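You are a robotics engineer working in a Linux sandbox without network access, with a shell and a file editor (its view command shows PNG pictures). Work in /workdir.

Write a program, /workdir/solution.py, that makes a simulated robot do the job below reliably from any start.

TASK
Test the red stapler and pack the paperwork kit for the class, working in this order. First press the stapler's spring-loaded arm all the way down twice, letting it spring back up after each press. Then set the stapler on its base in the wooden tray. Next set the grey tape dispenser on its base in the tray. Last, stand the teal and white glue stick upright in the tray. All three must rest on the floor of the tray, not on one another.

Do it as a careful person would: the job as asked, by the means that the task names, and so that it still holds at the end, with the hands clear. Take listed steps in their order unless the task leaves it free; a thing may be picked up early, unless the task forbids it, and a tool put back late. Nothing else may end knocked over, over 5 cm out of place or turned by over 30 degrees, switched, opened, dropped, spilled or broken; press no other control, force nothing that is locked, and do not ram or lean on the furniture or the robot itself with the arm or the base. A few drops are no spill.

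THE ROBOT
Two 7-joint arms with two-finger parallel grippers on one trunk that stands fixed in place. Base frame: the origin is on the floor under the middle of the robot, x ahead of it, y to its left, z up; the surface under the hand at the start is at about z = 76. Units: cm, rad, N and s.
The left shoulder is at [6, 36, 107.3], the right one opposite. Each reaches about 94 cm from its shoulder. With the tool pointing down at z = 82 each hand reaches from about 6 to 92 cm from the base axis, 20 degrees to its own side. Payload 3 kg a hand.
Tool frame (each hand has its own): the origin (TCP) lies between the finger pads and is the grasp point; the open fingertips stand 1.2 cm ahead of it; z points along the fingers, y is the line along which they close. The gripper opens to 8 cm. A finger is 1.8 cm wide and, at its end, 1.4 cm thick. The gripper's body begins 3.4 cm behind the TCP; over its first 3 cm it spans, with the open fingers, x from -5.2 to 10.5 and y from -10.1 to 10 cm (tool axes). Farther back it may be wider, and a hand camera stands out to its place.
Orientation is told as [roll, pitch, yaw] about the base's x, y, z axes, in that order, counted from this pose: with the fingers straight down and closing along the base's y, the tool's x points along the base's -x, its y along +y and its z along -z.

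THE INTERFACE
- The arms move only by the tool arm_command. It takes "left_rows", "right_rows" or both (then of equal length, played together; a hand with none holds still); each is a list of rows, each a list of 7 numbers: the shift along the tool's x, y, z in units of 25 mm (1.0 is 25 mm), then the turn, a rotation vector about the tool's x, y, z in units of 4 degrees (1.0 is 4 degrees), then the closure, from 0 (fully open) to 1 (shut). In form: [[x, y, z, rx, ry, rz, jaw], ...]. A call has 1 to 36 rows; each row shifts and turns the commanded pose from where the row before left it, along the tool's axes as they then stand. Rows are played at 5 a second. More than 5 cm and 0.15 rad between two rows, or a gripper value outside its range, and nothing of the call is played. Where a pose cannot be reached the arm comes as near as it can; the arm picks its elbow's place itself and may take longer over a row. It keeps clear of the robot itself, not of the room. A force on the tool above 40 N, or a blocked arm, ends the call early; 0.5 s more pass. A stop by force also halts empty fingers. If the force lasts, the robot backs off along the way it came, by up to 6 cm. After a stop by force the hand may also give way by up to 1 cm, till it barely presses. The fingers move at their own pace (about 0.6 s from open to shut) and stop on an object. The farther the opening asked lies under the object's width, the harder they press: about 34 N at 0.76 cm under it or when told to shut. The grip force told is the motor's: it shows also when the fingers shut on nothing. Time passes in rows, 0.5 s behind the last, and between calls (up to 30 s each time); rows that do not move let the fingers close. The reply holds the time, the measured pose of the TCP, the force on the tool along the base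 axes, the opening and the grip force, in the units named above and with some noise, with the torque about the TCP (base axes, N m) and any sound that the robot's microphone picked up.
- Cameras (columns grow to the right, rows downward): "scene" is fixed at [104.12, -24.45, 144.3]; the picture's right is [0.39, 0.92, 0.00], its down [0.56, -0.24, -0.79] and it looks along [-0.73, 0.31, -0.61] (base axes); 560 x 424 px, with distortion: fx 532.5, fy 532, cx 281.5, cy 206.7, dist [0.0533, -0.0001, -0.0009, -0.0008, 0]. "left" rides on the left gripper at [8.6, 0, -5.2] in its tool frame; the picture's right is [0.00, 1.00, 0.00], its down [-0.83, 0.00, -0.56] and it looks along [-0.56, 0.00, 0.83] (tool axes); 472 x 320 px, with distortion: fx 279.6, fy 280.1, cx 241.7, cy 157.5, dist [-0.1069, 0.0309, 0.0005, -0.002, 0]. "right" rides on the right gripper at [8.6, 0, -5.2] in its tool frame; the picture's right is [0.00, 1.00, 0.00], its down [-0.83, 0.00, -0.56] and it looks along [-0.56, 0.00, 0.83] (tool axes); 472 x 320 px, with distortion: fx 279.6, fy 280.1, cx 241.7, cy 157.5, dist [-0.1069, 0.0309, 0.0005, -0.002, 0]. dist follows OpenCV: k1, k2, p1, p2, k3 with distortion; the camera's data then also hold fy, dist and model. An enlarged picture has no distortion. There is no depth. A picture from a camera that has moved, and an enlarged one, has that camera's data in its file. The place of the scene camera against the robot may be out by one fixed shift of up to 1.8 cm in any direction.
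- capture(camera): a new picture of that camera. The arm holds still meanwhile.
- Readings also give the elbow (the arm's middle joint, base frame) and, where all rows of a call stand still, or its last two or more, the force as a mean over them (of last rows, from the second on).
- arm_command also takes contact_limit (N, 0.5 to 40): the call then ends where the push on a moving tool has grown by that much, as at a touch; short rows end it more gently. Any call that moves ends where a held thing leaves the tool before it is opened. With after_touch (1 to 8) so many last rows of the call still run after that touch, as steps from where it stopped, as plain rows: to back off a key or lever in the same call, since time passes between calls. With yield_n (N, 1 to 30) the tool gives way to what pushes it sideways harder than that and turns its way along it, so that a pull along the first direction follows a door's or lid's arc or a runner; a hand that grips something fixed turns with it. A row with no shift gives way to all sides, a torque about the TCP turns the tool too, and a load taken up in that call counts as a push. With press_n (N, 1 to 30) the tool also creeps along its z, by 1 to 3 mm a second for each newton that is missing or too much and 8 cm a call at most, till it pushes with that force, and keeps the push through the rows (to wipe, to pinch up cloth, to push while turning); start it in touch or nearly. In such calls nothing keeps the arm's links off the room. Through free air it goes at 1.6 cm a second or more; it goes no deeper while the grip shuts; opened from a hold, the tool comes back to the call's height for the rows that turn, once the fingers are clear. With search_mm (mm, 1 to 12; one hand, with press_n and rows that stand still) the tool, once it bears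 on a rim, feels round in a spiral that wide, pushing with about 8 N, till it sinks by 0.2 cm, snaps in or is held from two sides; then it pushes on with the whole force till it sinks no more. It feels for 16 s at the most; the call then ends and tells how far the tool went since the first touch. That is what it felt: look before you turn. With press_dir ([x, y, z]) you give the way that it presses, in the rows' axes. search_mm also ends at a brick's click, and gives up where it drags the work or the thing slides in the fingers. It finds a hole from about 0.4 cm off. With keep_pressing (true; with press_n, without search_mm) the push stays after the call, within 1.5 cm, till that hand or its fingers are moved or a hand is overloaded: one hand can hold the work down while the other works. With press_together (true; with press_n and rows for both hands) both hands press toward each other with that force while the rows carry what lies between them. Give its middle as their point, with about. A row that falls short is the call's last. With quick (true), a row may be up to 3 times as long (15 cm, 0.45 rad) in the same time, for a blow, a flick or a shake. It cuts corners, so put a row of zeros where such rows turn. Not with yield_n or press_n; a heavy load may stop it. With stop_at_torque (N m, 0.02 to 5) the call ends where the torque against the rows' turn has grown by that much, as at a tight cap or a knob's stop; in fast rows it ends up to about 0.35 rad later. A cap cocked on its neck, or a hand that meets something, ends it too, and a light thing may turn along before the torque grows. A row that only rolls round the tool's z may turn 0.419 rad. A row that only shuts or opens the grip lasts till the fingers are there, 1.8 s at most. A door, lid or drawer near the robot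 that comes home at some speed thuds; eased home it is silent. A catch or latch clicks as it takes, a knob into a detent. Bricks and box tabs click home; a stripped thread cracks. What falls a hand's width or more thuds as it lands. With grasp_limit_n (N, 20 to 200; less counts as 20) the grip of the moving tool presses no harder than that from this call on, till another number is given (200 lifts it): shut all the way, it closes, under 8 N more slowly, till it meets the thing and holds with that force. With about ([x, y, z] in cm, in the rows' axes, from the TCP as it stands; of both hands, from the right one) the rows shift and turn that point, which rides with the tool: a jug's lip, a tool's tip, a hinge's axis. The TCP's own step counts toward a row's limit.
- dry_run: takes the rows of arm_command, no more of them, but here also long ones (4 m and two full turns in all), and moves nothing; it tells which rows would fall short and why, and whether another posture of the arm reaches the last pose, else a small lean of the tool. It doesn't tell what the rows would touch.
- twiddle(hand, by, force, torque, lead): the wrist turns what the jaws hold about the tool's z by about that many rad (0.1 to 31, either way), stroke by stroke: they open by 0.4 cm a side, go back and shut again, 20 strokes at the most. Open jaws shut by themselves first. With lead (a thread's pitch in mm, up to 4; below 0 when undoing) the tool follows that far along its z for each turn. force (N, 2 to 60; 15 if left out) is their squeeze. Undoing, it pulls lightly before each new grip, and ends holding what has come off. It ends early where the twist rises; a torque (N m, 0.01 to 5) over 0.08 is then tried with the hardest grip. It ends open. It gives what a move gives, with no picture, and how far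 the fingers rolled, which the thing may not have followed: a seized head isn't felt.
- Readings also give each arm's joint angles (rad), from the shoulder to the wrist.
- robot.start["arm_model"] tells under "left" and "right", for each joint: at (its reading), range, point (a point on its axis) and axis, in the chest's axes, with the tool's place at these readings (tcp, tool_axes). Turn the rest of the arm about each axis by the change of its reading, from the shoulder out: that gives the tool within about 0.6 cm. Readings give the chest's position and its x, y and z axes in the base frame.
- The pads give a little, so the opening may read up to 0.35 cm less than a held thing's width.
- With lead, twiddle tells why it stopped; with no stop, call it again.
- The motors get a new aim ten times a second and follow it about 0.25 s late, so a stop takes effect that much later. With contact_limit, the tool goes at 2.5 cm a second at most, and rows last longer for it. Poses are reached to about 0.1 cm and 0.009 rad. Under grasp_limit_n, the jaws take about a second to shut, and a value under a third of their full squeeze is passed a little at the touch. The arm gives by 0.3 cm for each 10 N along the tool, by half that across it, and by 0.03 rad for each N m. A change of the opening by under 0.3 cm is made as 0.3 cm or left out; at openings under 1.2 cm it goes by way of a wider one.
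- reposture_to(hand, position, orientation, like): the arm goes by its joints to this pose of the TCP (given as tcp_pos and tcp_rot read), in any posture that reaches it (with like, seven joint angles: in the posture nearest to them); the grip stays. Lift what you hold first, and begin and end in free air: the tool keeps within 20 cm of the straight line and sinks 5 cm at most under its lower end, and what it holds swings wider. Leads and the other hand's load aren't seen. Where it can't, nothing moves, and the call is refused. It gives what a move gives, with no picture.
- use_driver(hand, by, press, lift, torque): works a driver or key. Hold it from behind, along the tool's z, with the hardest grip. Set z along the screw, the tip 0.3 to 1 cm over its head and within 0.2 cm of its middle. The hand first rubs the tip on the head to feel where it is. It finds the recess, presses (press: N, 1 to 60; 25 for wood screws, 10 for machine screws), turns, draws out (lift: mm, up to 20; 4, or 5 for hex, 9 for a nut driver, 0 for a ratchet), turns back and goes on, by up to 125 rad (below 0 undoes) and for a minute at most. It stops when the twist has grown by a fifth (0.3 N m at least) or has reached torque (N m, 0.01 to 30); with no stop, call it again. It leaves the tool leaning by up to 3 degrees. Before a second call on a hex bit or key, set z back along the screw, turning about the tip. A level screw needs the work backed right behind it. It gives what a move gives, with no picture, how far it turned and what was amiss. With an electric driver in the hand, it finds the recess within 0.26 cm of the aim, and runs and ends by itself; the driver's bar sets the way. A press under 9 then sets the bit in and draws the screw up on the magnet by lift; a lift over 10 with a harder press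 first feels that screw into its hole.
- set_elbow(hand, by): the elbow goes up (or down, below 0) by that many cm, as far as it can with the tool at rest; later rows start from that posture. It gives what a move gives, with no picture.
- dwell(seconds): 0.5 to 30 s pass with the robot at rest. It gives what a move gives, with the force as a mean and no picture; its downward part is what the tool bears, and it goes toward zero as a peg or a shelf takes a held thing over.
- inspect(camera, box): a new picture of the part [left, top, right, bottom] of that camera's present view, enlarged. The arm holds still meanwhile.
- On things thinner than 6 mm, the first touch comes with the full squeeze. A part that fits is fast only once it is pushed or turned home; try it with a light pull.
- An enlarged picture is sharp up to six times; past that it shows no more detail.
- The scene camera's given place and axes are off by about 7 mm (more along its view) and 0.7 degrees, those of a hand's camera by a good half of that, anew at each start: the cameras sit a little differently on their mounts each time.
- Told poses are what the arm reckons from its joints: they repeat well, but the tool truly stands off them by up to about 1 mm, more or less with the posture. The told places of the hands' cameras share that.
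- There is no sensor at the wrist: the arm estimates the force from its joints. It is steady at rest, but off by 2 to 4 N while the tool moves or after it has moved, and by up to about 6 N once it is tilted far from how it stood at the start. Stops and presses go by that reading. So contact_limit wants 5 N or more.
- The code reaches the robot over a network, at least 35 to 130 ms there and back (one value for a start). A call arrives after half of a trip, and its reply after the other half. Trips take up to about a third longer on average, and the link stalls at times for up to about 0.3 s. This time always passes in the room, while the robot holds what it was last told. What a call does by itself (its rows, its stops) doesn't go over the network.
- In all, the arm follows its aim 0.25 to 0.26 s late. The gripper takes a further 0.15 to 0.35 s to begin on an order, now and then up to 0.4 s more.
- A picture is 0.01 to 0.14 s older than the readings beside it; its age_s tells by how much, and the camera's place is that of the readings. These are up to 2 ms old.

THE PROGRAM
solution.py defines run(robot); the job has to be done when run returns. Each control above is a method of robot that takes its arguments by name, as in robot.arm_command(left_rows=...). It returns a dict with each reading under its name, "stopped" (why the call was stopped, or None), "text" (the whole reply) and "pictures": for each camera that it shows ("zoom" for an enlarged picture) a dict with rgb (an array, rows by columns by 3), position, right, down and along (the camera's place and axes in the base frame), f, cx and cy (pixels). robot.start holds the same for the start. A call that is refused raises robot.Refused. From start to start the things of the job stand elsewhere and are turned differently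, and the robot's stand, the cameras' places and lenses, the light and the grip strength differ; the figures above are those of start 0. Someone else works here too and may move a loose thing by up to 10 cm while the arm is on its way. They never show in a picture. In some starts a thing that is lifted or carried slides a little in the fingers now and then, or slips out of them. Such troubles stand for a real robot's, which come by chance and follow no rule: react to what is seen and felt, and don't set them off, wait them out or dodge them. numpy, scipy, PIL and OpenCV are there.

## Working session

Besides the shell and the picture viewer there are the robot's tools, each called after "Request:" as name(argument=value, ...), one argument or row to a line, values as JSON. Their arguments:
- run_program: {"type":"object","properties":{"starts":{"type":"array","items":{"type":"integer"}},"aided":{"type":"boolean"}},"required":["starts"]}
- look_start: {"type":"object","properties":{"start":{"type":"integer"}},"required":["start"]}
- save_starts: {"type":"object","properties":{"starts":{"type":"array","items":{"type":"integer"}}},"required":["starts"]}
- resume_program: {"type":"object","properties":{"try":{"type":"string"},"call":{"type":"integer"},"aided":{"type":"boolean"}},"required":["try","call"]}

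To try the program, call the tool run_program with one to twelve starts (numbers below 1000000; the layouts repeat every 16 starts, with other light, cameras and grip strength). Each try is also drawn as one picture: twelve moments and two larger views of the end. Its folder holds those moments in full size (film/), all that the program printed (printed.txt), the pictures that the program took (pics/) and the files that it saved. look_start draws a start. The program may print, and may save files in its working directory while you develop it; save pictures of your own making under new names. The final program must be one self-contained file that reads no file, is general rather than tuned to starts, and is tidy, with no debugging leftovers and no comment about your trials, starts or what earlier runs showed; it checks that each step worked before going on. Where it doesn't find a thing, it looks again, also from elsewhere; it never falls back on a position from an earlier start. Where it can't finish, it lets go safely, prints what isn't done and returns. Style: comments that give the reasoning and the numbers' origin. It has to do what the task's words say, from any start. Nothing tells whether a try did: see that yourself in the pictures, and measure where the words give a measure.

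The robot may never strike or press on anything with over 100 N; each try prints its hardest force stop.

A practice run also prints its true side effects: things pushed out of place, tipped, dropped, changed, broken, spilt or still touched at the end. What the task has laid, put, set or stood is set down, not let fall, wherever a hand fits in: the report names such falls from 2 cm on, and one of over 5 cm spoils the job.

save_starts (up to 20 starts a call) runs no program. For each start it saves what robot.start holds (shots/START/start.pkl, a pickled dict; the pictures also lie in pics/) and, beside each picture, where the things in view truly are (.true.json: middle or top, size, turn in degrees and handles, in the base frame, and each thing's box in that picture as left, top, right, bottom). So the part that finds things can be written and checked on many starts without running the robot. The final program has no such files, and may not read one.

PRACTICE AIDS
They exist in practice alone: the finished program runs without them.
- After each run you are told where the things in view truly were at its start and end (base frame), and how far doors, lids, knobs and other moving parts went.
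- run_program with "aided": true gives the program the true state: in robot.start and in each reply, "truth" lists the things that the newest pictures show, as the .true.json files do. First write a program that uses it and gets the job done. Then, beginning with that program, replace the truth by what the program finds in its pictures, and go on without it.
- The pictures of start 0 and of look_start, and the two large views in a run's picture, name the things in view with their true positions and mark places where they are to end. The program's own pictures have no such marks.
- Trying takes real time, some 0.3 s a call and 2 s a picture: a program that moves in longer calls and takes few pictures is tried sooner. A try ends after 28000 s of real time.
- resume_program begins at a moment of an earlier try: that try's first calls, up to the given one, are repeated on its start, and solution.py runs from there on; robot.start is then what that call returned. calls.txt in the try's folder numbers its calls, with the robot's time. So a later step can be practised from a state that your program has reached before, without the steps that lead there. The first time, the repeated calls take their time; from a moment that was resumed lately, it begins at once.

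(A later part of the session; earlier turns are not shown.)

View /workdir/pics/m_scene0.png

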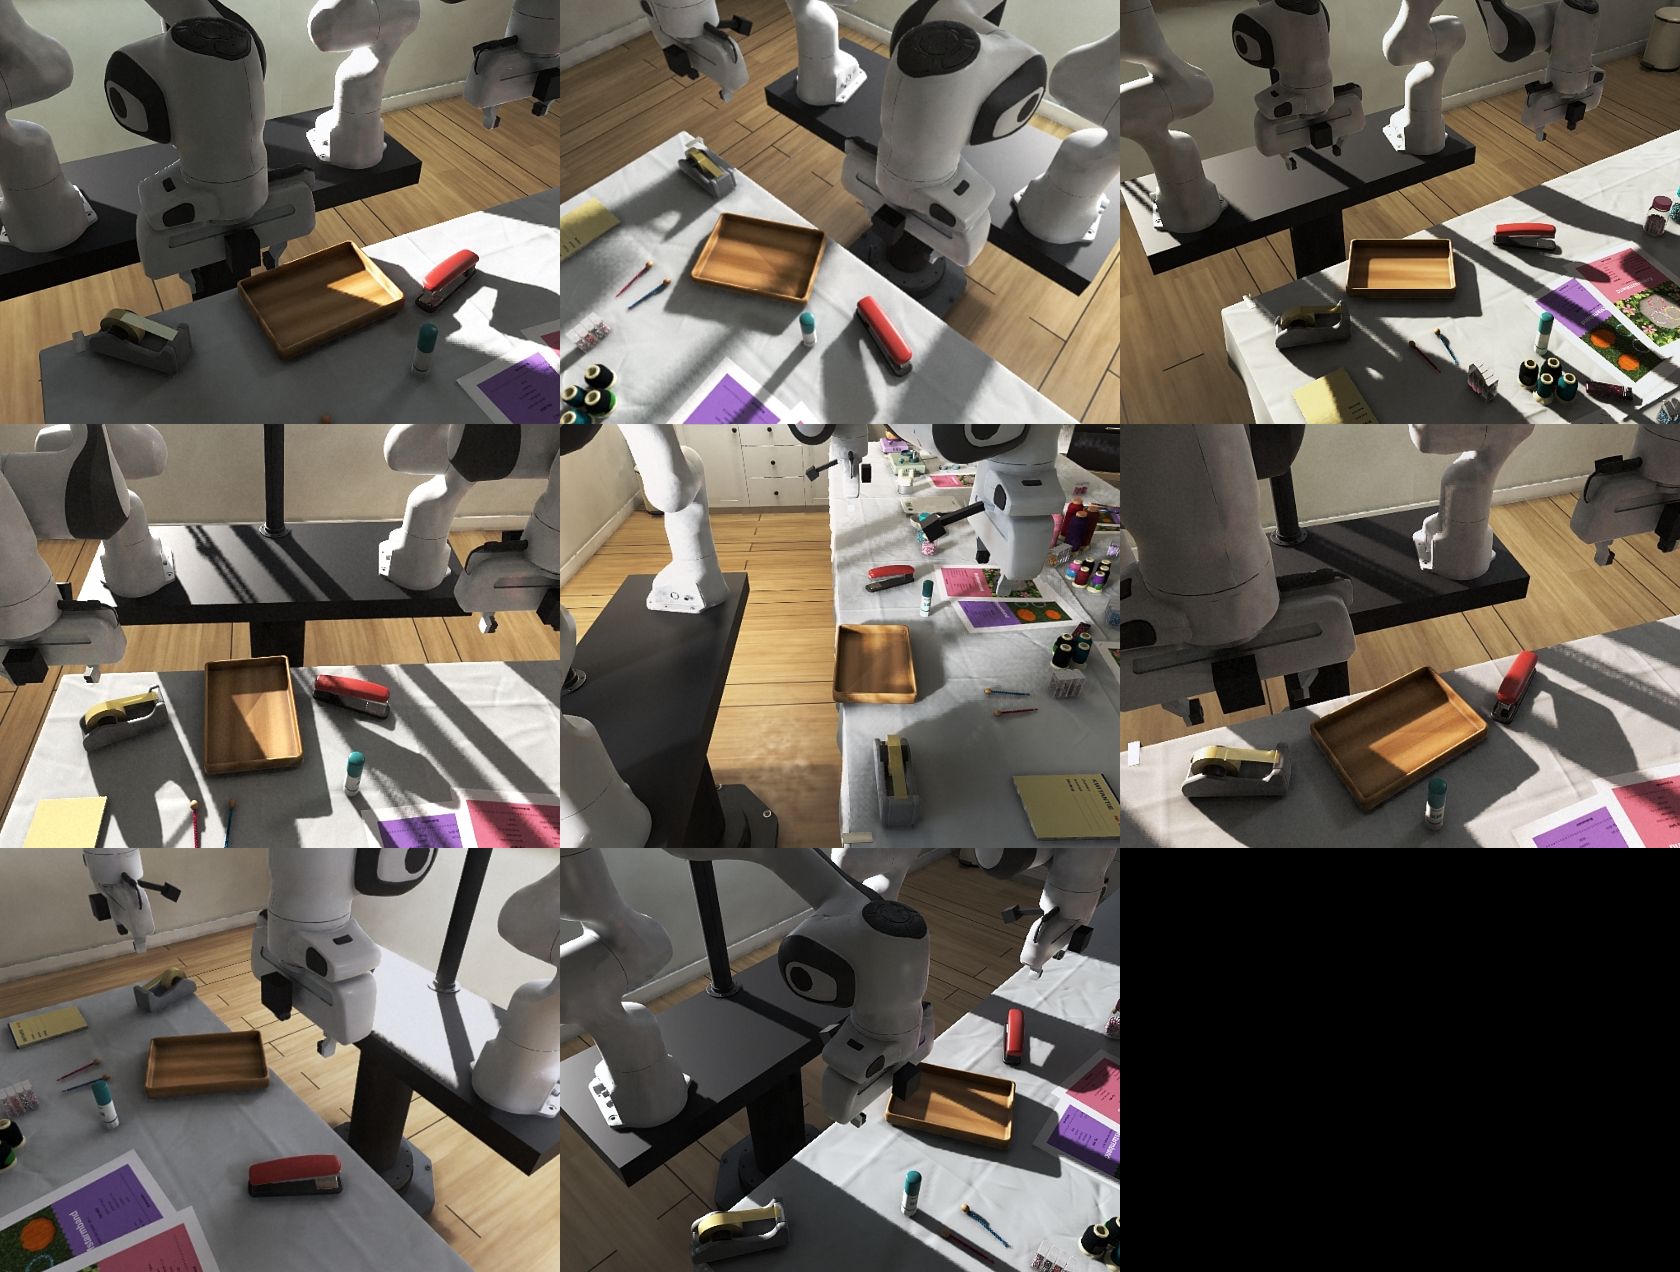

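View /workdir/pics/m_scene1.png

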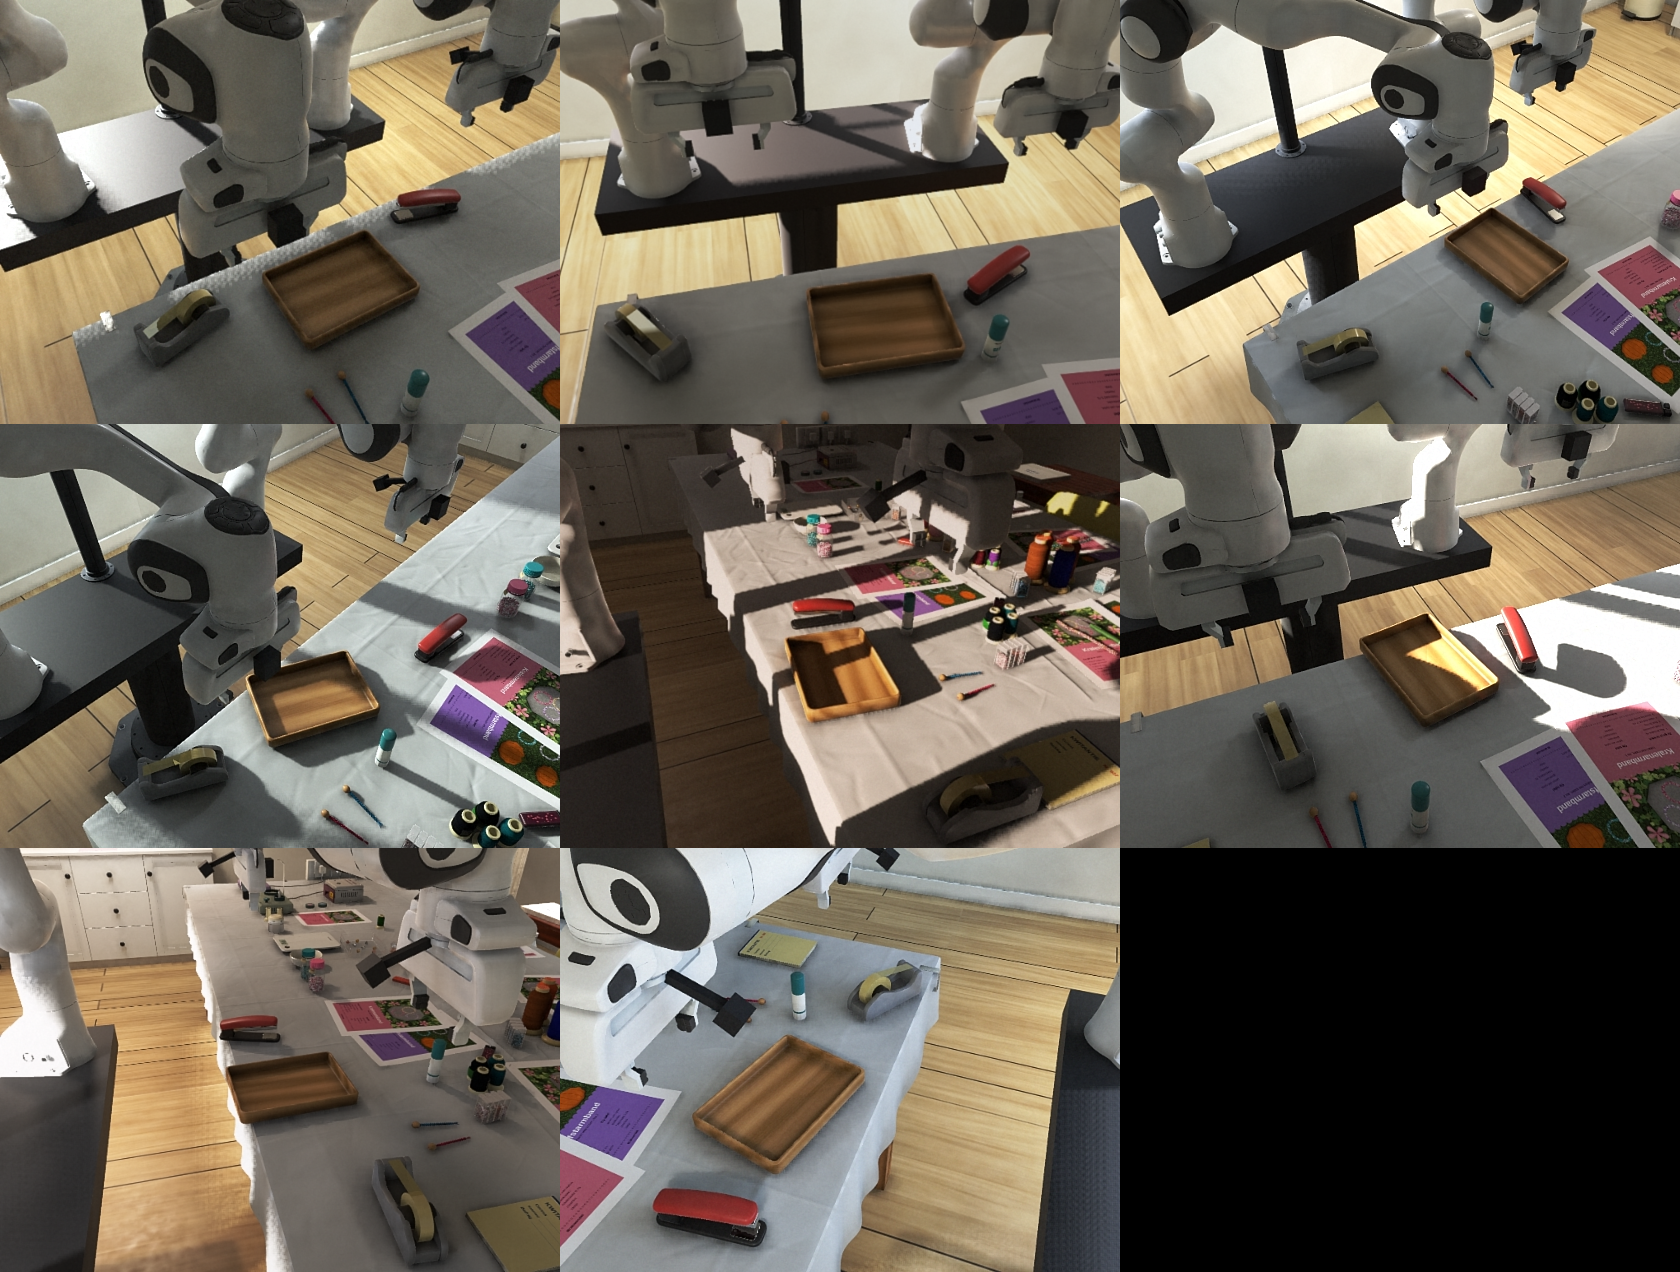

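View /workdir/pics/m_left0.png

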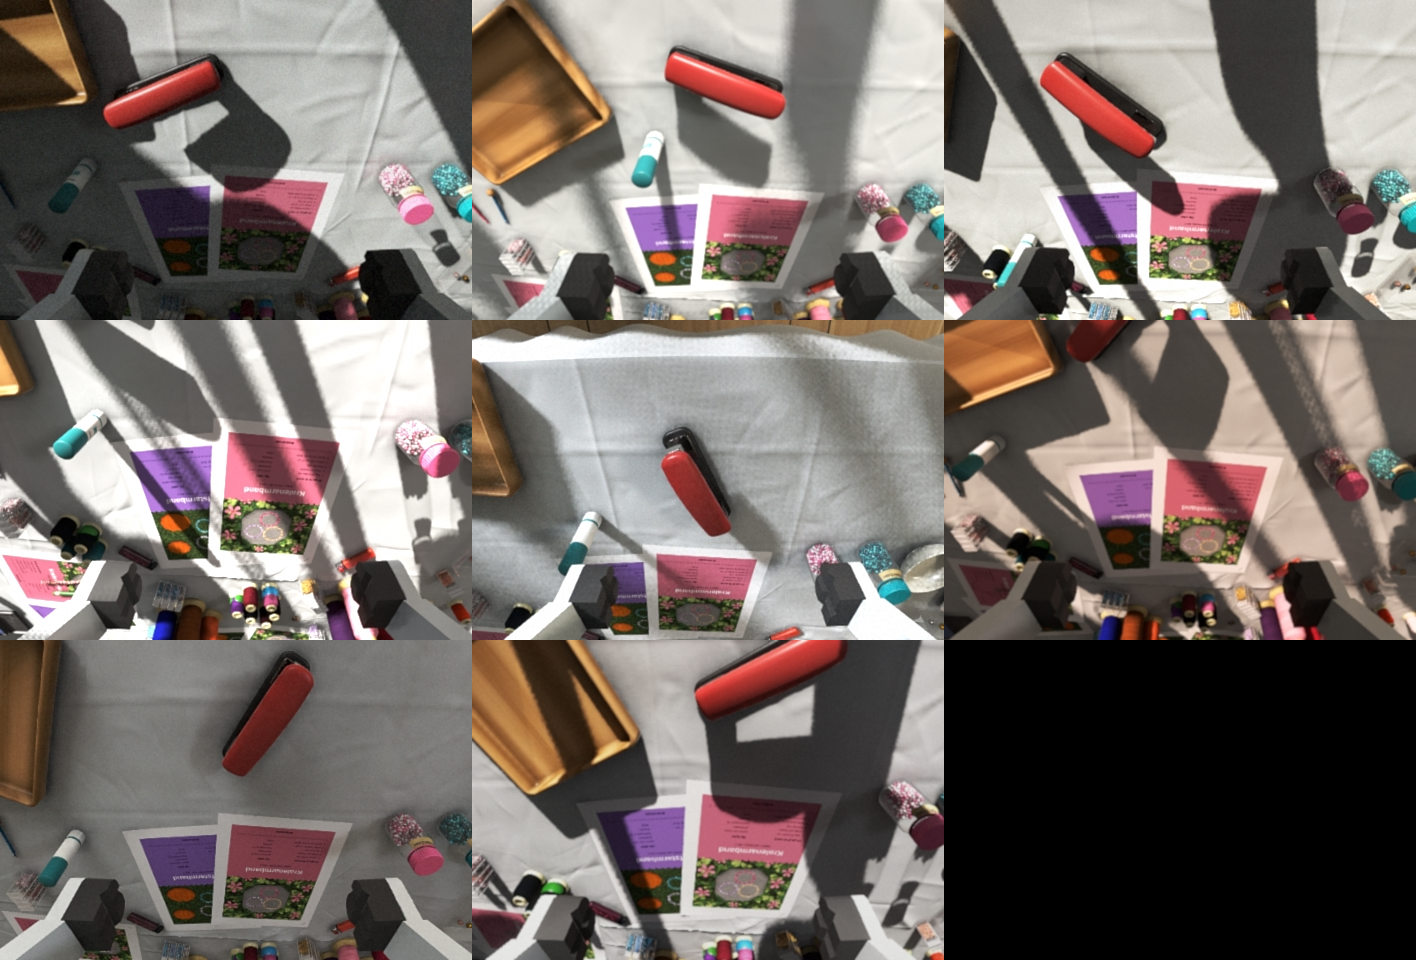

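View /workdir/pics/m_right1.png

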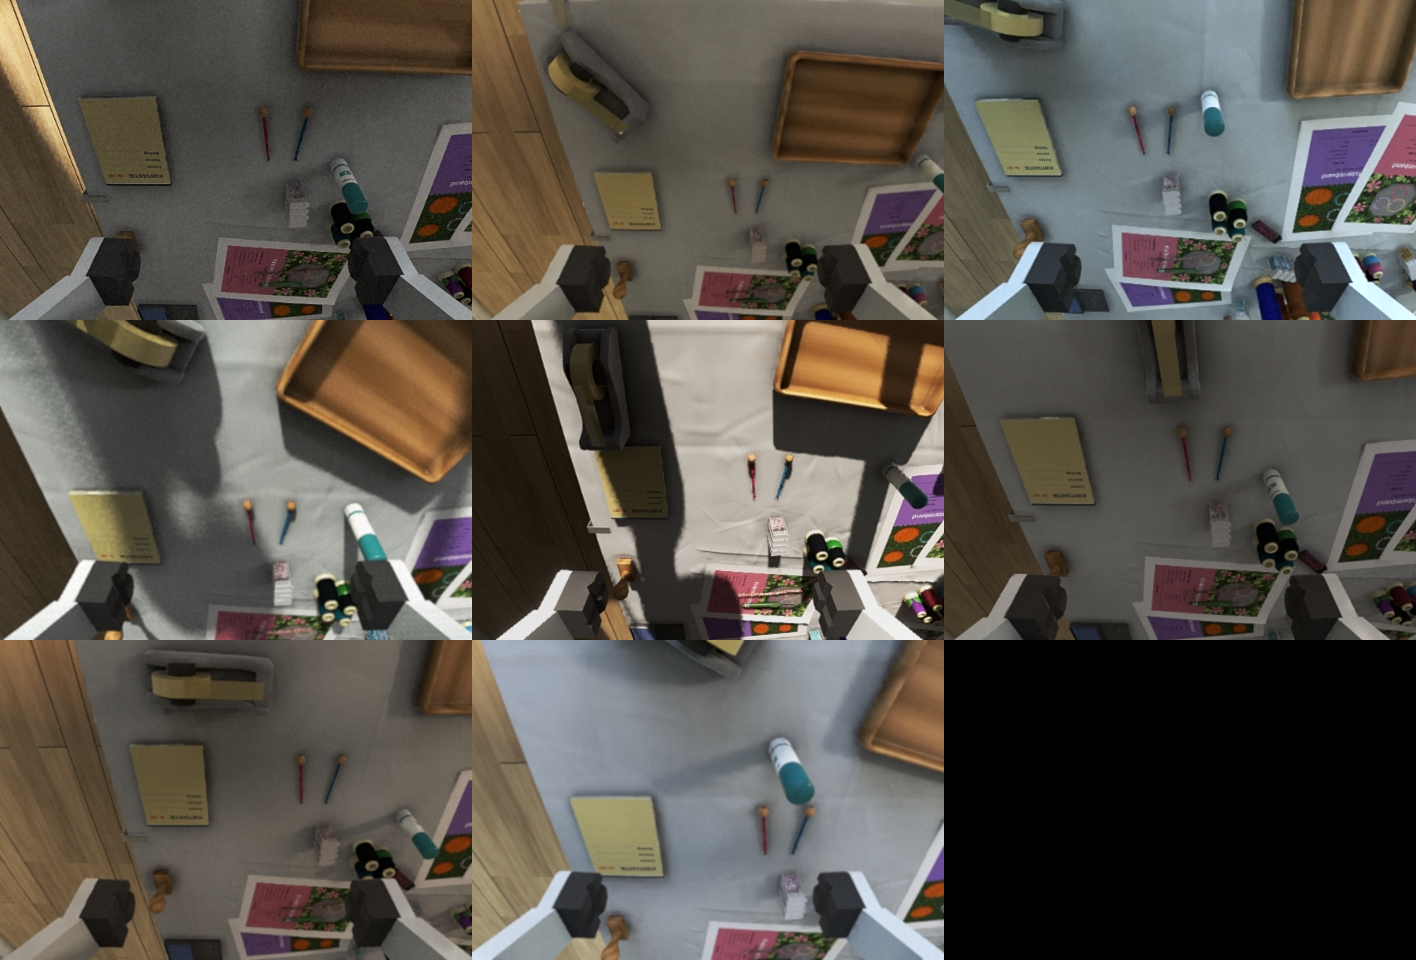

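```bash
cd /workdir; mkdir -p dev; cat > dev/lib0.py <<'E'
import math, pickle
import numpy as np
from scipy.spatial.transform import Rotation as Rot
R0=np.diag([-1.,1.,-1.])
CAM_P=np.array([8.6,0,-5.2]); CAM_A=np.array([-0.5646,0,0.8253])
def Rz(a): return Rot.from_euler('z',a).as_matrix()
def Ry(a): return Rot.from_euler('y',a).as_matrix()
def tool(yaw,pitch=0.): return Rz(yaw)@Ry(pitch)@R0
def wrap(a,p=2*math.pi): return (a+p/2)%p-p/2
class B:
    def __init__(s,robot):
        s.r=robot; s.last=robot.start; s.jaw={'left':0.,'right':0.}; s.truth={}; s.log=[]; s.note(robot.start)
    def note(s,rep):
        if 'left_tcp_pos' in rep or 'right_tcp_pos' in rep: s.last={**s.last,**rep}
        t=rep.get('truth')
        if t:
            if isinstance(t,dict): t=t.get('things',t)
            for x in t: s.truth[x['name']]=x
        return rep
    def pose(s,h):
        return np.array(s.last[h+'_tcp_pos']),Rot.from_euler('xyz',s.last[h+'_tcp_rot']).as_matrix()@R0
    def rows(s,h,p,R,jaw=None,step=3.,astep=.12):
        p0,Ra=s.pose(h); p=np.array(p,float)
        rv=Rot.from_matrix(Ra.T@R).as_rotvec()
        n=max(1,math.ceil(max(np.linalg.norm(p-p0)/step,np.linalg.norm(rv)/astep)))
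        if jaw is None: jaw=s.jaw[h]
        s.jaw[h]=jaw
        out=[];Rc=Ra
        for i in range(n):
            out.append([*(Rc.T@(p-p0)/n/2.5),*(rv/n/math.radians(4)),jaw]); Rc=Rc@Rot.from_rotvec(rv/n).as_matrix()
        return [[float(x) for x in r] for r in out]
    def move(s,h,p,R,jaw=None,step=3.,astep=.12,**kw):
        rows=s.rows(h,p,R,jaw,step,astep)
        for i in range(0,len(rows),36):
            rep=s.note(s.r.arm_command(**{h+'_rows':rows[i:i+36]},**kw))
            if rep['stopped']: print('STOP',rep['stopped']);break
        q,Q=s.pose(h)
        e=np.linalg.norm(q-p)
        if e>0.5: print('short',h,np.round(p,1),q)
        return rep
    def view(s,h,target,dist,yaw,pitch=0.):
        R=tool(yaw,pitch); p=np.array(target)-R@(CAM_P+dist*CAM_A)
        return s.move(h,p,R)
    def snap(s,h,tag='',box=None):
        rep=s.note(s.r.capture(camera=h) if box is None else s.r.inspect(camera=h,box=box))
        pic=rep['pictures'][h if box is None else 'zoom']
        s.log.append(dict(tag=tag,hand=h,pic=pic,truth=dict(s.truth),pose=s.pose(h) if h!='scene' else None))
        return rep
    def save(s): pickle.dump(s.log,open('log.pkl','wb'))
E
cat dev/lib0.py > solution.py; cat >> solution.py <<'E'
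def run(robot):
    b=B(robot)
    print(type(robot.start.get('truth')), list(b.truth))
    T=b.truth
    c=np.array(T['stapler']['centre'])+[0,0,1.5]; a=math.radians(T['stapler']['yaw'])
    y0=wrap(a+math.pi/2,math.pi)
    rep=b.view('left',c,25,y0,0.6); print(rep['text'], rep.keys(), rep['pictures'].keys())
    rep=b.snap('left','st_top'); print(rep['text'],rep.keys())
    rep=b.snap('left','st_topz',[136,80,346,235]); print(rep['text'],{k:(v if k!='rgb' else v.shape) for k,v in rep['pictures']['zoom'].items()})
    b.view('left',c,25,y0,-0.55); b.snap('left','st_side'); b.snap('left','st_sidez',[136,80,346,235])
    b.view('left',c,25,y0,0); b.snap('left','st_obl',[136,80,346,235])
    b.view('left',c,25,y0-math.pi/2,0); b.snap('left','st_end',[136,80,346,235])
    p,R=b.pose('left'); b.move('left',[p[0],p[1],105],R)
    c=np.array(T['glue stick']['centre'])
    b.view('left',c+[0,0,2],27,-0.7,-0.3); b.snap('left','gl'); b.snap('left','glz',[166,110,316,240])
    b.move('left',[50,36,106],tool(0))
    c=np.array(T['tape dispenser']['centre']); a=math.radians(T['tape dispenser']['yaw'])
    y0=wrap(a+math.pi/2,math.pi)
    b.view('right',c,25,y0,0.6); b.snap('right','di_top'); b.snap('right','di_topz',[136,80,346,235])
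    b.view('right',c,27,y0,-0.55); b.snap('right','di_side'); b.snap('right','di_sidez',[136,80,346,235])
    b.view('right',c,25,y0,0); b.snap('right','di_obl',[136,80,346,235])
    b.view('right',c,25,y0+math.pi/2,0); b.snap('right','di_end',[136,80,346,235])
    c=np.array(T['tray']['top'])
    b.view('right',c,30,0,0.6); b.snap('right','tr_top'); b.snap('right','tr_topz',[100,60,382,255])
    b.view('right',c,30,0,-0.3); b.snap('right','tr_side'); b.snap('right','tr_sidez',[100,60,382,255])
    b.save()
E
```

```text
(no output)
```

Request:
run_program(
  starts=[1],
  aided=true,
)

```text
start 1: the program ran to its end; ended at 28 s after 31 calls; force stops 0; side effects: none; picture: runs/002_start1/film.png
truly, at the start (base frame, cm): stapler arm middle [54.5, 25.1, 80.1], turned to -0.0 degrees (shut 0.0, open 9.0); stapler middle [54.5, 25.2, 77.6], turned -109.0 degrees; tray top [57.7, -4.2, 76.6], turned 118.0 degrees; tape dispenser middle [50.5, -31.4, 79.6], turned -91.0 degrees; glue stick middle [63.6, 15.3, 80.8], turned -61.0 degrees; wooden project tray middle [57.7, -4.2, 77.4], turned 118.0 degrees; bead jar lid middle [74.0, 50.0, 84.4], turned -90.0 degrees; braided zip pull middle [77.4, -20.1, 76.4], turned 8.0 degrees; braided zip pull middle [77.4, -14.9, 76.4], turned -6.0 degrees; bead jar middle [74.0, 50.0, 80.4], turned -90.0 degrees
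truly, at the end (base frame, cm): stapler arm middle [54.5, 25.1, 80.1], turned to -0.0 degrees (shut 0.0, open 9.0); stapler middle [54.5, 25.2, 77.6], turned -109.0 degrees; tray top [57.7, -4.2, 76.6], turned 118.0 degrees; tape dispenser middle [50.5, -31.4, 79.6], turned -91.0 degrees; glue stick middle [63.6, 15.3, 80.8], turned -61.0 degrees; wooden project tray middle [57.7, -4.2, 77.4], turned 118.0 degrees; braided zip pull middle [77.4, -14.9, 76.4], turned -6.0 degrees; braided zip pull middle [77.4, -20.1, 76.4], turned 8.0 degrees; pattern handout middle [87.8, 30.4, 76.0], its own corners [[74.1, 42.3, 76.0], [72.0, 21.4, 76.0], [101.6, 18.6, 76.5], [103.6, 39.5, 76.0]], 100% lying open
truly, parts that move: stapler arm turns from 0 (shut) to 9 (open) degrees: -0 at the start, -0 to -0 on the way, -0 at the end; flip lid turns from 0 (shut) to 140 (open) degrees: -0 at the start, -0 to -0 on the way, -0 at the end; flip lid turns from 0 (shut) to 140 (open) degrees: -0 at the start, -0 to -0 on the way, -0 at the end; flip lid turns from 0 (shut) to 140 (open) degrees: -0 at the start, -0 to -0 on the way, -0 at the end; flip lid turns from 0 (shut) to 140 (open) degrees: -0 at the start, -0 to -0 on the way, -0 at the end; flip lid turns from 0 (shut) to 140 (open) degrees: -0 at the start, -0 to -0 on the way, -0 at the end
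<class 'list'> ['stapler arm', 'stapler', 'tray', 'tape dispenser', 'glue stick', 'wooden project tray', 'bead jar lid', 'braided zip pull', 'bead jar']
time: 1.8
left_tcp_pos: [58.37, 23.9, 95.01]
left_tcp_rot: [0.002, 0.601, -0.333]
left_wrist_force: [-0.3, 0.5, -0.1]
left_torque: [-0.12, 0.0, 0.07]
left_width: 8.01
left_finger_force: 0.0
left_joint angles: [0.147, 0.475, 0.117, 1.691, -0.093, 1.58, -0.038]
left_elbow: [27.42, 31.88, 131.61]
right_tcp_pos: [49.22, -20.53, 107.86]
right_tcp_rot: [0.0, -0.002, 0.0]
right_wrist_force: [0.0, -0.4, 0.3]
right_torque: [0.07, 0.0, -0.15]
right_width: 8.01
right_finger_force: 0.1
right_joint angles: [0.178, -0.272, 0.157, 2.346, 0.047, 1.065, 0.305]
right_elbow: [5.11, -34.88, 139.9]
left joints allow a turn about the tool's z of: [4.189, -2.269]
chest position: [-0.04, -0.03, 107.3]
chest axes: [[1.0, -0.0001, 0.0003], [0.0001, 1.0, 0.0001], [-0.0003, -0.0001, 1.0]] dict_keys(['stopped', 'text', 'time', 'left_tcp_pos', 'left_tcp_rot', 'left_wrist_force', 'left_torque', 'left_width', 'left_finger_force', 'left_joint angles', 'left_elbow', 'right_tcp_pos', 'right_tcp_rot', 'right_wrist_force', 'right_torque', 'right_width', 'right_finger_force', 'right_joint angles', 'right_elbow', "left joints allow a turn about the tool's z of", 'chest position', 'chest axes', 'truth', 'pictures']) dict_keys([])
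taken dict_keys(['stopped', 'text', 'taken', 'truth', 'pictures'])
2.01 times; it has an f, cx and cy of its own {'position': array([ 54.48,  25.21, 104.1 ]), 'right': array([3.27e-01, 9.45e-01, 4.00e-04]), 'down': array([ 0.945 , -0.327 , -0.0056]), 'along': array([-0.0051,  0.0021, -1.    ]), 'f': 562.4, 'cx': 236.7, 'cy': 159.5, 'age_s': 0.04, 'rgb': (319, 472, 3)}
short left [49.3 27.  94.5] [46.71 27.86 92.62]
short left [56.3 30.4 94.5] [47.43 28.09 92.99]
short left [ 47.4  28.1 105. ] [47.33 28.03 93.08]
short left [54.9 22.6 97.2] [48.1  27.57 93.61]
short left [ 50  36 106] [48.09 27.57 93.6 ]
short right [ 35.9 -31.1  90.7] [ 38.2  -31.23  91.29]
```

```bash
cd /workdir; ls -R runs | head -60; cat runs/002_start1/calls.txt | cut -c1-400
```

```text
runs:
002_start1

runs/002_start1:
calls.txt
film
film.png
log.pkl
pics
printed.txt
solution.py

runs/002_start1/film:
00_0s.png
01_0s.png
02_5s.png
03_5s.png
04_11s.png
05_11s.png
06_17s.png
07_17s.png
08_26s.png
09_26s.png
10_28s.png
11_28s.png

runs/002_start1/pics:
000_left.json
000_left.png
000_right.json
000_right.png
000_scene.json
000_scene.png
002_left.json
002_left.png
003_zoom.json
003_zoom.png
006_left.json
006_left.png
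007_zoom.json
007_zoom.png
009_zoom.json
009_zoom.png
011_zoom.json
011_zoom.png
015_left.json
015_left.png
016_zoom.json
016_zoom.png
019_right.json
019_right.png
020_zoom.json
020_zoom.png
023_right.json
023_right.png
024_zoom.json
024_zoom.png
026_zoom.json
026_zoom.png
028_zoom.json
1 1.8 s arm_command
2 1.8 s capture
3 1.9 s inspect
4 5.2 s arm_command
5 5.2 s capture
6 5.3 s inspect
7 7.9 s arm_command
8 8.0 s inspect
9 8.9 s arm_command
10 9.0 s inspect
11 9.8 s arm_command
12 10.5 s arm_command
13 10.6 s capture
14 10.7 s inspect
15 11.4 s arm_command
16 13.2 s arm_command
17 13.2 s capture
18 13.3 s inspect
19 17.1 s arm_command
20 17.1 s capture
21 17.2 s inspect
22 18.6 s arm_command
23 18.6 s inspect
24 22.0 s arm_command
25 22.1 s inspect
26 25.6 s arm_command
27 25.6 s capture
28 25.7 s inspect
29 27.9 s arm_command
30 27.9 s capture
31 28.0 s inspect
```

View /workdir/runs/002_start1/film.png

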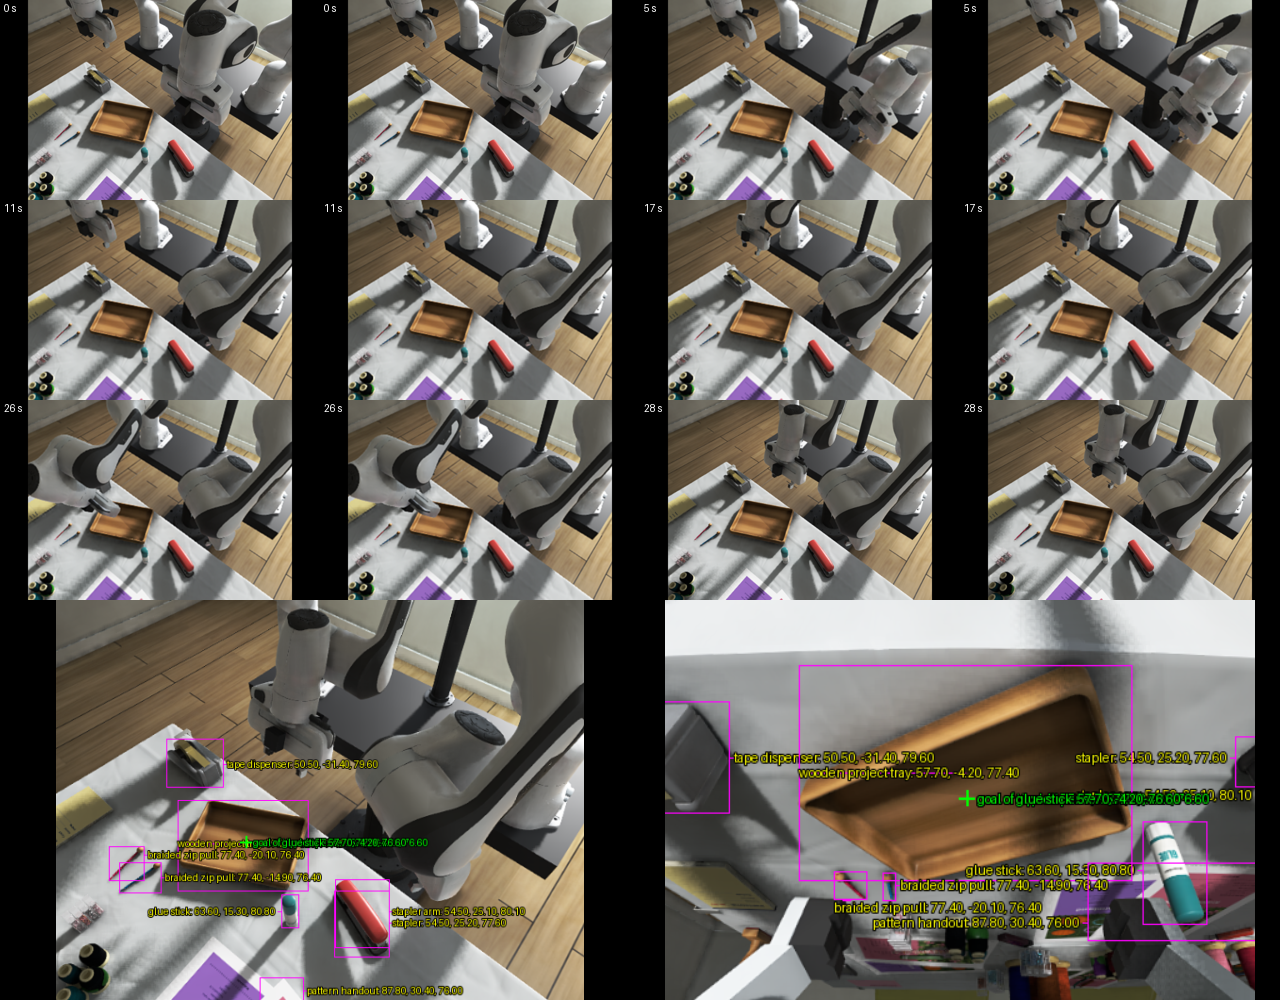

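```bash
cd /workdir; cat > dev/mont.py <<'E'
import sys,pickle,numpy as np,cv2
def mont(ims,cols,path,scale=1):
    h=max(i.shape[0] for i in ims);w=max(i.shape[1] for i in ims)
    rows=-(-len(ims)//cols);W=np.zeros((rows*h,cols*w,3),np.uint8)
    for k,i in enumerate(ims): W[k//cols*h:k//cols*h+i.shape[0],k%cols*w:k%cols*w+i.shape[1]]=i
    if scale!=1: W=cv2.resize(W,None,fx=scale,fy=scale,interpolation=cv2.INTER_AREA if scale<1 else cv2.INTER_CUBIC)
    cv2.imwrite(path,W[...,::-1])
def lab(im,t):
    im=np.ascontiguousarray(im).copy(); cv2.putText(im,t,(3,14),0,0.5,(0,0,0),3);cv2.putText(im,t,(3,14),0,0.5,(255,255,0),1); return im
if __name__=='__main__':
    L=pickle.load(open(sys.argv[1],'rb'))
    sel=sys.argv[2].split(',') if len(sys.argv)>2 else None
    mont([lab(e['pic']['rgb'],e['tag']) for e in L if not sel or e['tag'] in sel],3,'pics/m.png')
E
python3 dev/mont.py runs/002_start1/log.pkl st_topz,st_sidez,st_obl,di_topz,di_sidez,di_obl,di_end,tr_topz,tr_sidez
cat dev/lib0.py > solution.py; cat >> solution.py <<'E'
def run(robot):
    b=B(robot)
    print(robot.start['text'])
    rep=b.move('left',[50,36,106],tool(0)); print(rep['text'])
    rep=robot.dry_run(left_rows=b.rows('left',[50,36,106],tool(0))); print(rep['text'],rep)
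    rep=robot.reposture_to(hand='left',position=[50,36,106],orientation=[0,0,0],like=[-0.044, -0.295, 0.03, 2.423, 0.01, 1.012, -0.019]); print(rep['text'])
E
```

```text
(no output)
```

View /workdir/pics/m.png

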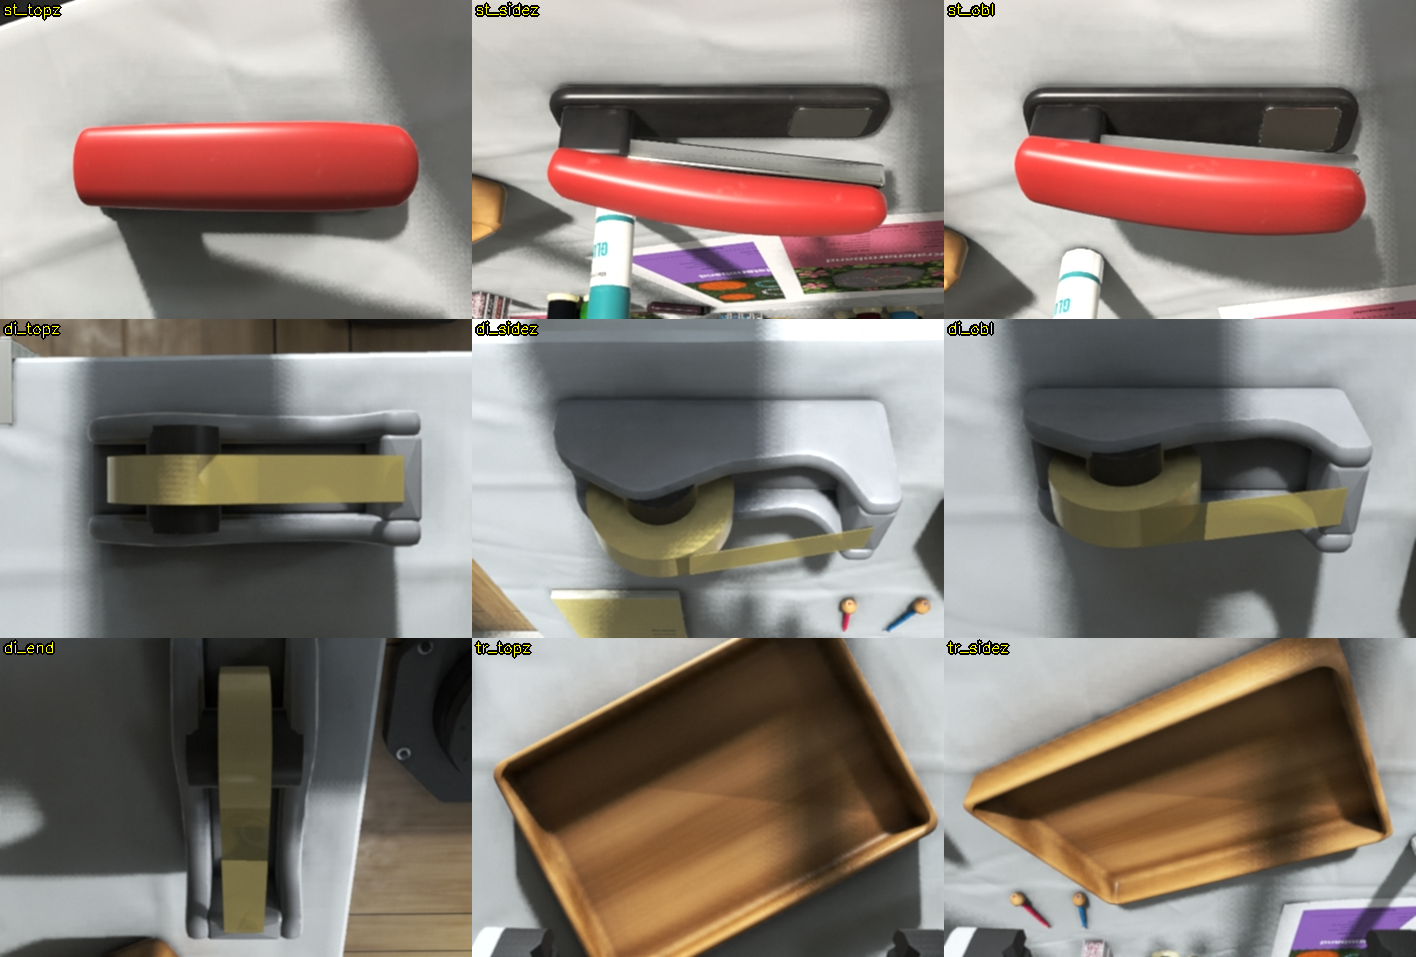

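Request:
resume_program(
  try="002_start1",
  call=7,
  aided=true,
)

```text
start 1: the program ran to its end; ended at 15 s after 3 calls; force stops 0; side effects: none; picture: runs/003_start1/film.png
truly, at the start (base frame, cm): stapler arm middle [54.5, 25.1, 80.1], turned to -0.0 degrees (shut 0.0, open 9.0); stapler middle [54.5, 25.2, 77.6], turned -109.0 degrees; tray top [57.7, -4.2, 76.6], turned 118.0 degrees; tape dispenser middle [50.5, -31.4, 79.6], turned -91.0 degrees; glue stick middle [63.6, 15.3, 80.8], turned -61.0 degrees; wooden project tray middle [57.7, -4.2, 77.4], turned 118.0 degrees; bead jar lid middle [74.0, 50.0, 84.4], turned -90.0 degrees; braided zip pull middle [77.4, -20.1, 76.4], turned 8.0 degrees; braided zip pull middle [77.4, -14.9, 76.4], turned -6.0 degrees; bead jar middle [74.0, 50.0, 80.4], turned -90.0 degrees
truly, at the end (base frame, cm): stapler arm middle [54.5, 25.1, 80.1], turned to -0.0 degrees (shut 0.0, open 9.0); stapler middle [54.5, 25.2, 77.6], turned -109.0 degrees; tray top [57.7, -4.2, 76.6], turned 118.0 degrees; tape dispenser middle [50.5, -31.4, 79.6], turned -91.0 degrees; glue stick middle [63.6, 15.3, 80.8], turned -61.0 degrees; bead jar lid middle [74.0, 50.0, 84.4], turned -90.0 degrees; wooden project tray middle [57.7, -4.2, 77.4], turned 118.0 degrees; bead jar middle [74.0, 50.0, 80.4], turned -90.0 degrees; bead jar lid middle [74.0, 59.0, 84.4], turned -90.0 degrees; braided zip pull middle [77.4, -20.1, 76.4], turned 8.0 degrees; braided zip pull middle [77.4, -14.9, 76.4], turned -6.0 degrees; bead jar middle [74.0, 59.0, 80.4], turned -90.0 degrees
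truly, parts that move: stapler arm turns from 0 (shut) to 9 (open) degrees: -0 at the start, -0 to -0 on the way, -0 at the end
, 0.0], 'pivot': [52.6, 19.6, 78.4], 'now': -0.0, 'shut_open': [0.0, 9.0]}, {'name': 'stapler', 'centre': [54.5, 25.2, 77.6], 'size': [15.0, 3.8, 3.2], 'yaw': -109.0, 'tilt': 0, 'foot_top_z': [76.0, 79.2]}, {'name': 'tray', 'top': [57.7, -4.2, 76.6], 'size': [22.8, 15.8], 'yaw': 118.0}, {'name': 'tape dispenser', 'centre': [50.5, -31.4, 79.6], 'size': [15.0, 5.8, 7.2], 'yaw': -91.0, 'tilt': 0, 'foot_top_z': [76.0, 83.2]}, {'name': 'glue stick', 'centre': [63.6, 15.3, 80.8], 'size': [2.5, 2.4, 9.7], 'yaw': -61.0, 'tilt': 0, 'foot_top_z': [76.0, 85.7]}, {'name': 'bead jar lid', 'centre': [74.0, 50.0, 84.4], 'size': [4.0, 4.0, 1.5], 'yaw': -90.0, 'tilt': 0, 'foot_top_z': [83.6, 85.1]}, {'name': 'wooden project tray', 'centre': [57.7, -4.2, 77.4], 'size': [24.0, 17.0, 2.8], 'yaw': 118.0, 'tilt': 0, 'foot_top_z': [76.0, 78.8]}, {'name': 'bead jar', 'centre': [74.0, 50.0, 80.4], 'size': [4.8, 4.8, 8.8], 'yaw': -90.0, 'tilt': 0, 'foot_top_z': [76.0, 84.8]}, {'name': 'braided zip pull', 'centre': [77.4, -20.1, 76.4], 'size': [8.8, 1.1, 1.2], 'yaw': 8.0, 'tilt': 3, 'foot_top_z': [75.6, 77.3]}, {'name': 'braided zip pull', 'centre': [77.4, -14.9, 76.4], 'size': [8.8, 1.1, 1.2], 'yaw': -6.0, 'tilt': 3, 'foot_top_z': [75.6, 77.3]}, {'name': 'bead jar lid', 'centre': [74.0, 59.0, 84.4], 'size': [4.0, 4.0, 1.5], 'yaw': -90.0, 'tilt': 0, 'foot_top_z': [83.6, 85.1]}, {'name': 'bead jar', 'centre': [74.0, 59.0, 80.4], 'size': [4.8, 4.8, 8.8], 'yaw': -90.0, 'tilt': 0, 'foot_top_z': [76.0, 84.8]}, {'name': 'pattern handout', 'centre': [87.8, 30.4, 76.0], 'corners': [[74.1, 42.3, 76.0], [72.0, 21.4, 76.0], [101.6, 18.6, 76.5], [103.6, 39.5, 76.0]], 'top_z': 76.5,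 'own_corners': [[74.1, 42.3, 76.0], [72.0, 21.4, 76.0], [101.6, 18.6, 76.5], [103.6, 39.5, 76.0]], 'lies_open': 1.0}], 'pictures': {}}
time: 14.5
left_tcp_pos: [49.95, 35.98, 105.96]
left_tcp_rot: [0.0, 0.002, 0.002]
left_wrist_force: [0.6, -1.3, -0.5]
left_torque: [0.21, 0.15, 0.02]
left_width: 8.01
left_finger_force: 0.2
left_joint angles: [-0.037, -0.311, 0.035, 2.436, 0.012, 1.016, -0.007]
left_elbow: [4.21, 35.6, 139.88]
right_tcp_pos: [49.24, -20.53, 107.83]
right_tcp_rot: [0.0, 0.0, 0.0]
right_wrist_force: [0.0, 1.5, -0.7]
right_torque: [0.01, -0.09, -0.02]
right_width: 8.01
right_finger_force: 0.1
right_joint angles: [0.178, -0.272, 0.157, 2.346, 0.047, 1.066, 0.305]
right_elbow: [5.11, -34.88, 139.9]
chest position: [-0.02, -0.02, 107.3]
chest axes: [[1.0, 0.0, 0.0001], [0.0, 1.0, 0.0], [-0.0001, 0.0, 1.0]]
```

```bash
cd /workdir; cut -c1-700 runs/003_start1/printed.txt | grep -v '^right\|^chest'
```

```text
time: 7.9
left_tcp_pos: [46.69, 27.87, 92.62]
left_tcp_rot: [0.0, -0.211, -0.332]
left_wrist_force: [-0.7, -0.8, -1.0]
left_torque: [0.12, -0.03, 0.19]
left_width: 8.01
left_finger_force: 0.0
left_joint angles: [2.498, -0.262, -2.192, 2.236, 2.77, -0.567, -2.911]
left_elbow: [20.32, 38.28, 136.61]
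left hand out of reach, approached as far as the arm can: row 4 (row 4: joint 6 at its end (1 is at the shoulder); short by 1.5 cm and 0.105 rad)
left joints allow a turn about the tool's z of: [0.698, -5.061]
short left [ 50  36 106] [46.81 28.12 93.13]
time: 8.7
left_tcp_pos: [46.81, 28.12, 93.13]
left_tcp_rot: [0.0, -0.211, -0.314]
left_wrist_force: [-1.5, -0.9, -0.3]
left_torque: [0.02, -0.18, 0.16]
left_width: 8.01
left_finger_force: 0.0
left_joint angles: [2.58, -0.227, -2.307, 2.222, 2.859, -0.571, -2.991]
left_elbow: [19.81, 37.51, 136.83]
left hand out of reach, approached as far as the arm can: row 1 (row 1: joint 5, 6 at its end (1 is at the shoulder); short by 2.1 cm and 0.052 rad)
left joints allow a turn about the tool's z of: [0.698, -5.061]
left hand would fall short: row 1, 2, 3, 4, 5, 6 (row 1: joint 5, 6 at its end (1 is at the shoulder); short by 2.5 cm and 0.07 rad; another posture of the arm reaches the last pose) {'stopped': None, 'text': 'left hand would fall short: row 1, 2, 3, 4, 5, 6 (row 1: joint 5, 6 at its end (1 is at the shoulder); short by 2.5 cm and 0.07 rad; another posture of the arm reaches the last pose)', 'left hand would fall short': 'row 1, 2, 3, 4, 5, 6 (row 1: joint 5, 6 at its end (1 is at the shoulder); short by 2.5 cm and 0.07 rad; another posture of the arm reaches the last pose)', 'truth': [{'name': 'stapler arm', 'centre': [54.5, 25.1, 80.1], 'handles': [[55.8, 29.0, 81.6]], 'moves': 'turns', 'a
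time: 14.5
left_tcp_pos: [49.95, 35.98, 105.96]
left_tcp_rot: [0.0, 0.002, 0.002]
left_wrist_force: [0.6, -1.3, -0.5]
left_torque: [0.21, 0.15, 0.02]
left_width: 8.01
left_finger_force: 0.2
left_joint angles: [-0.037, -0.311, 0.035, 2.436, 0.012, 1.016, -0.007]
left_elbow: [4.21, 35.6, 139.88]
```

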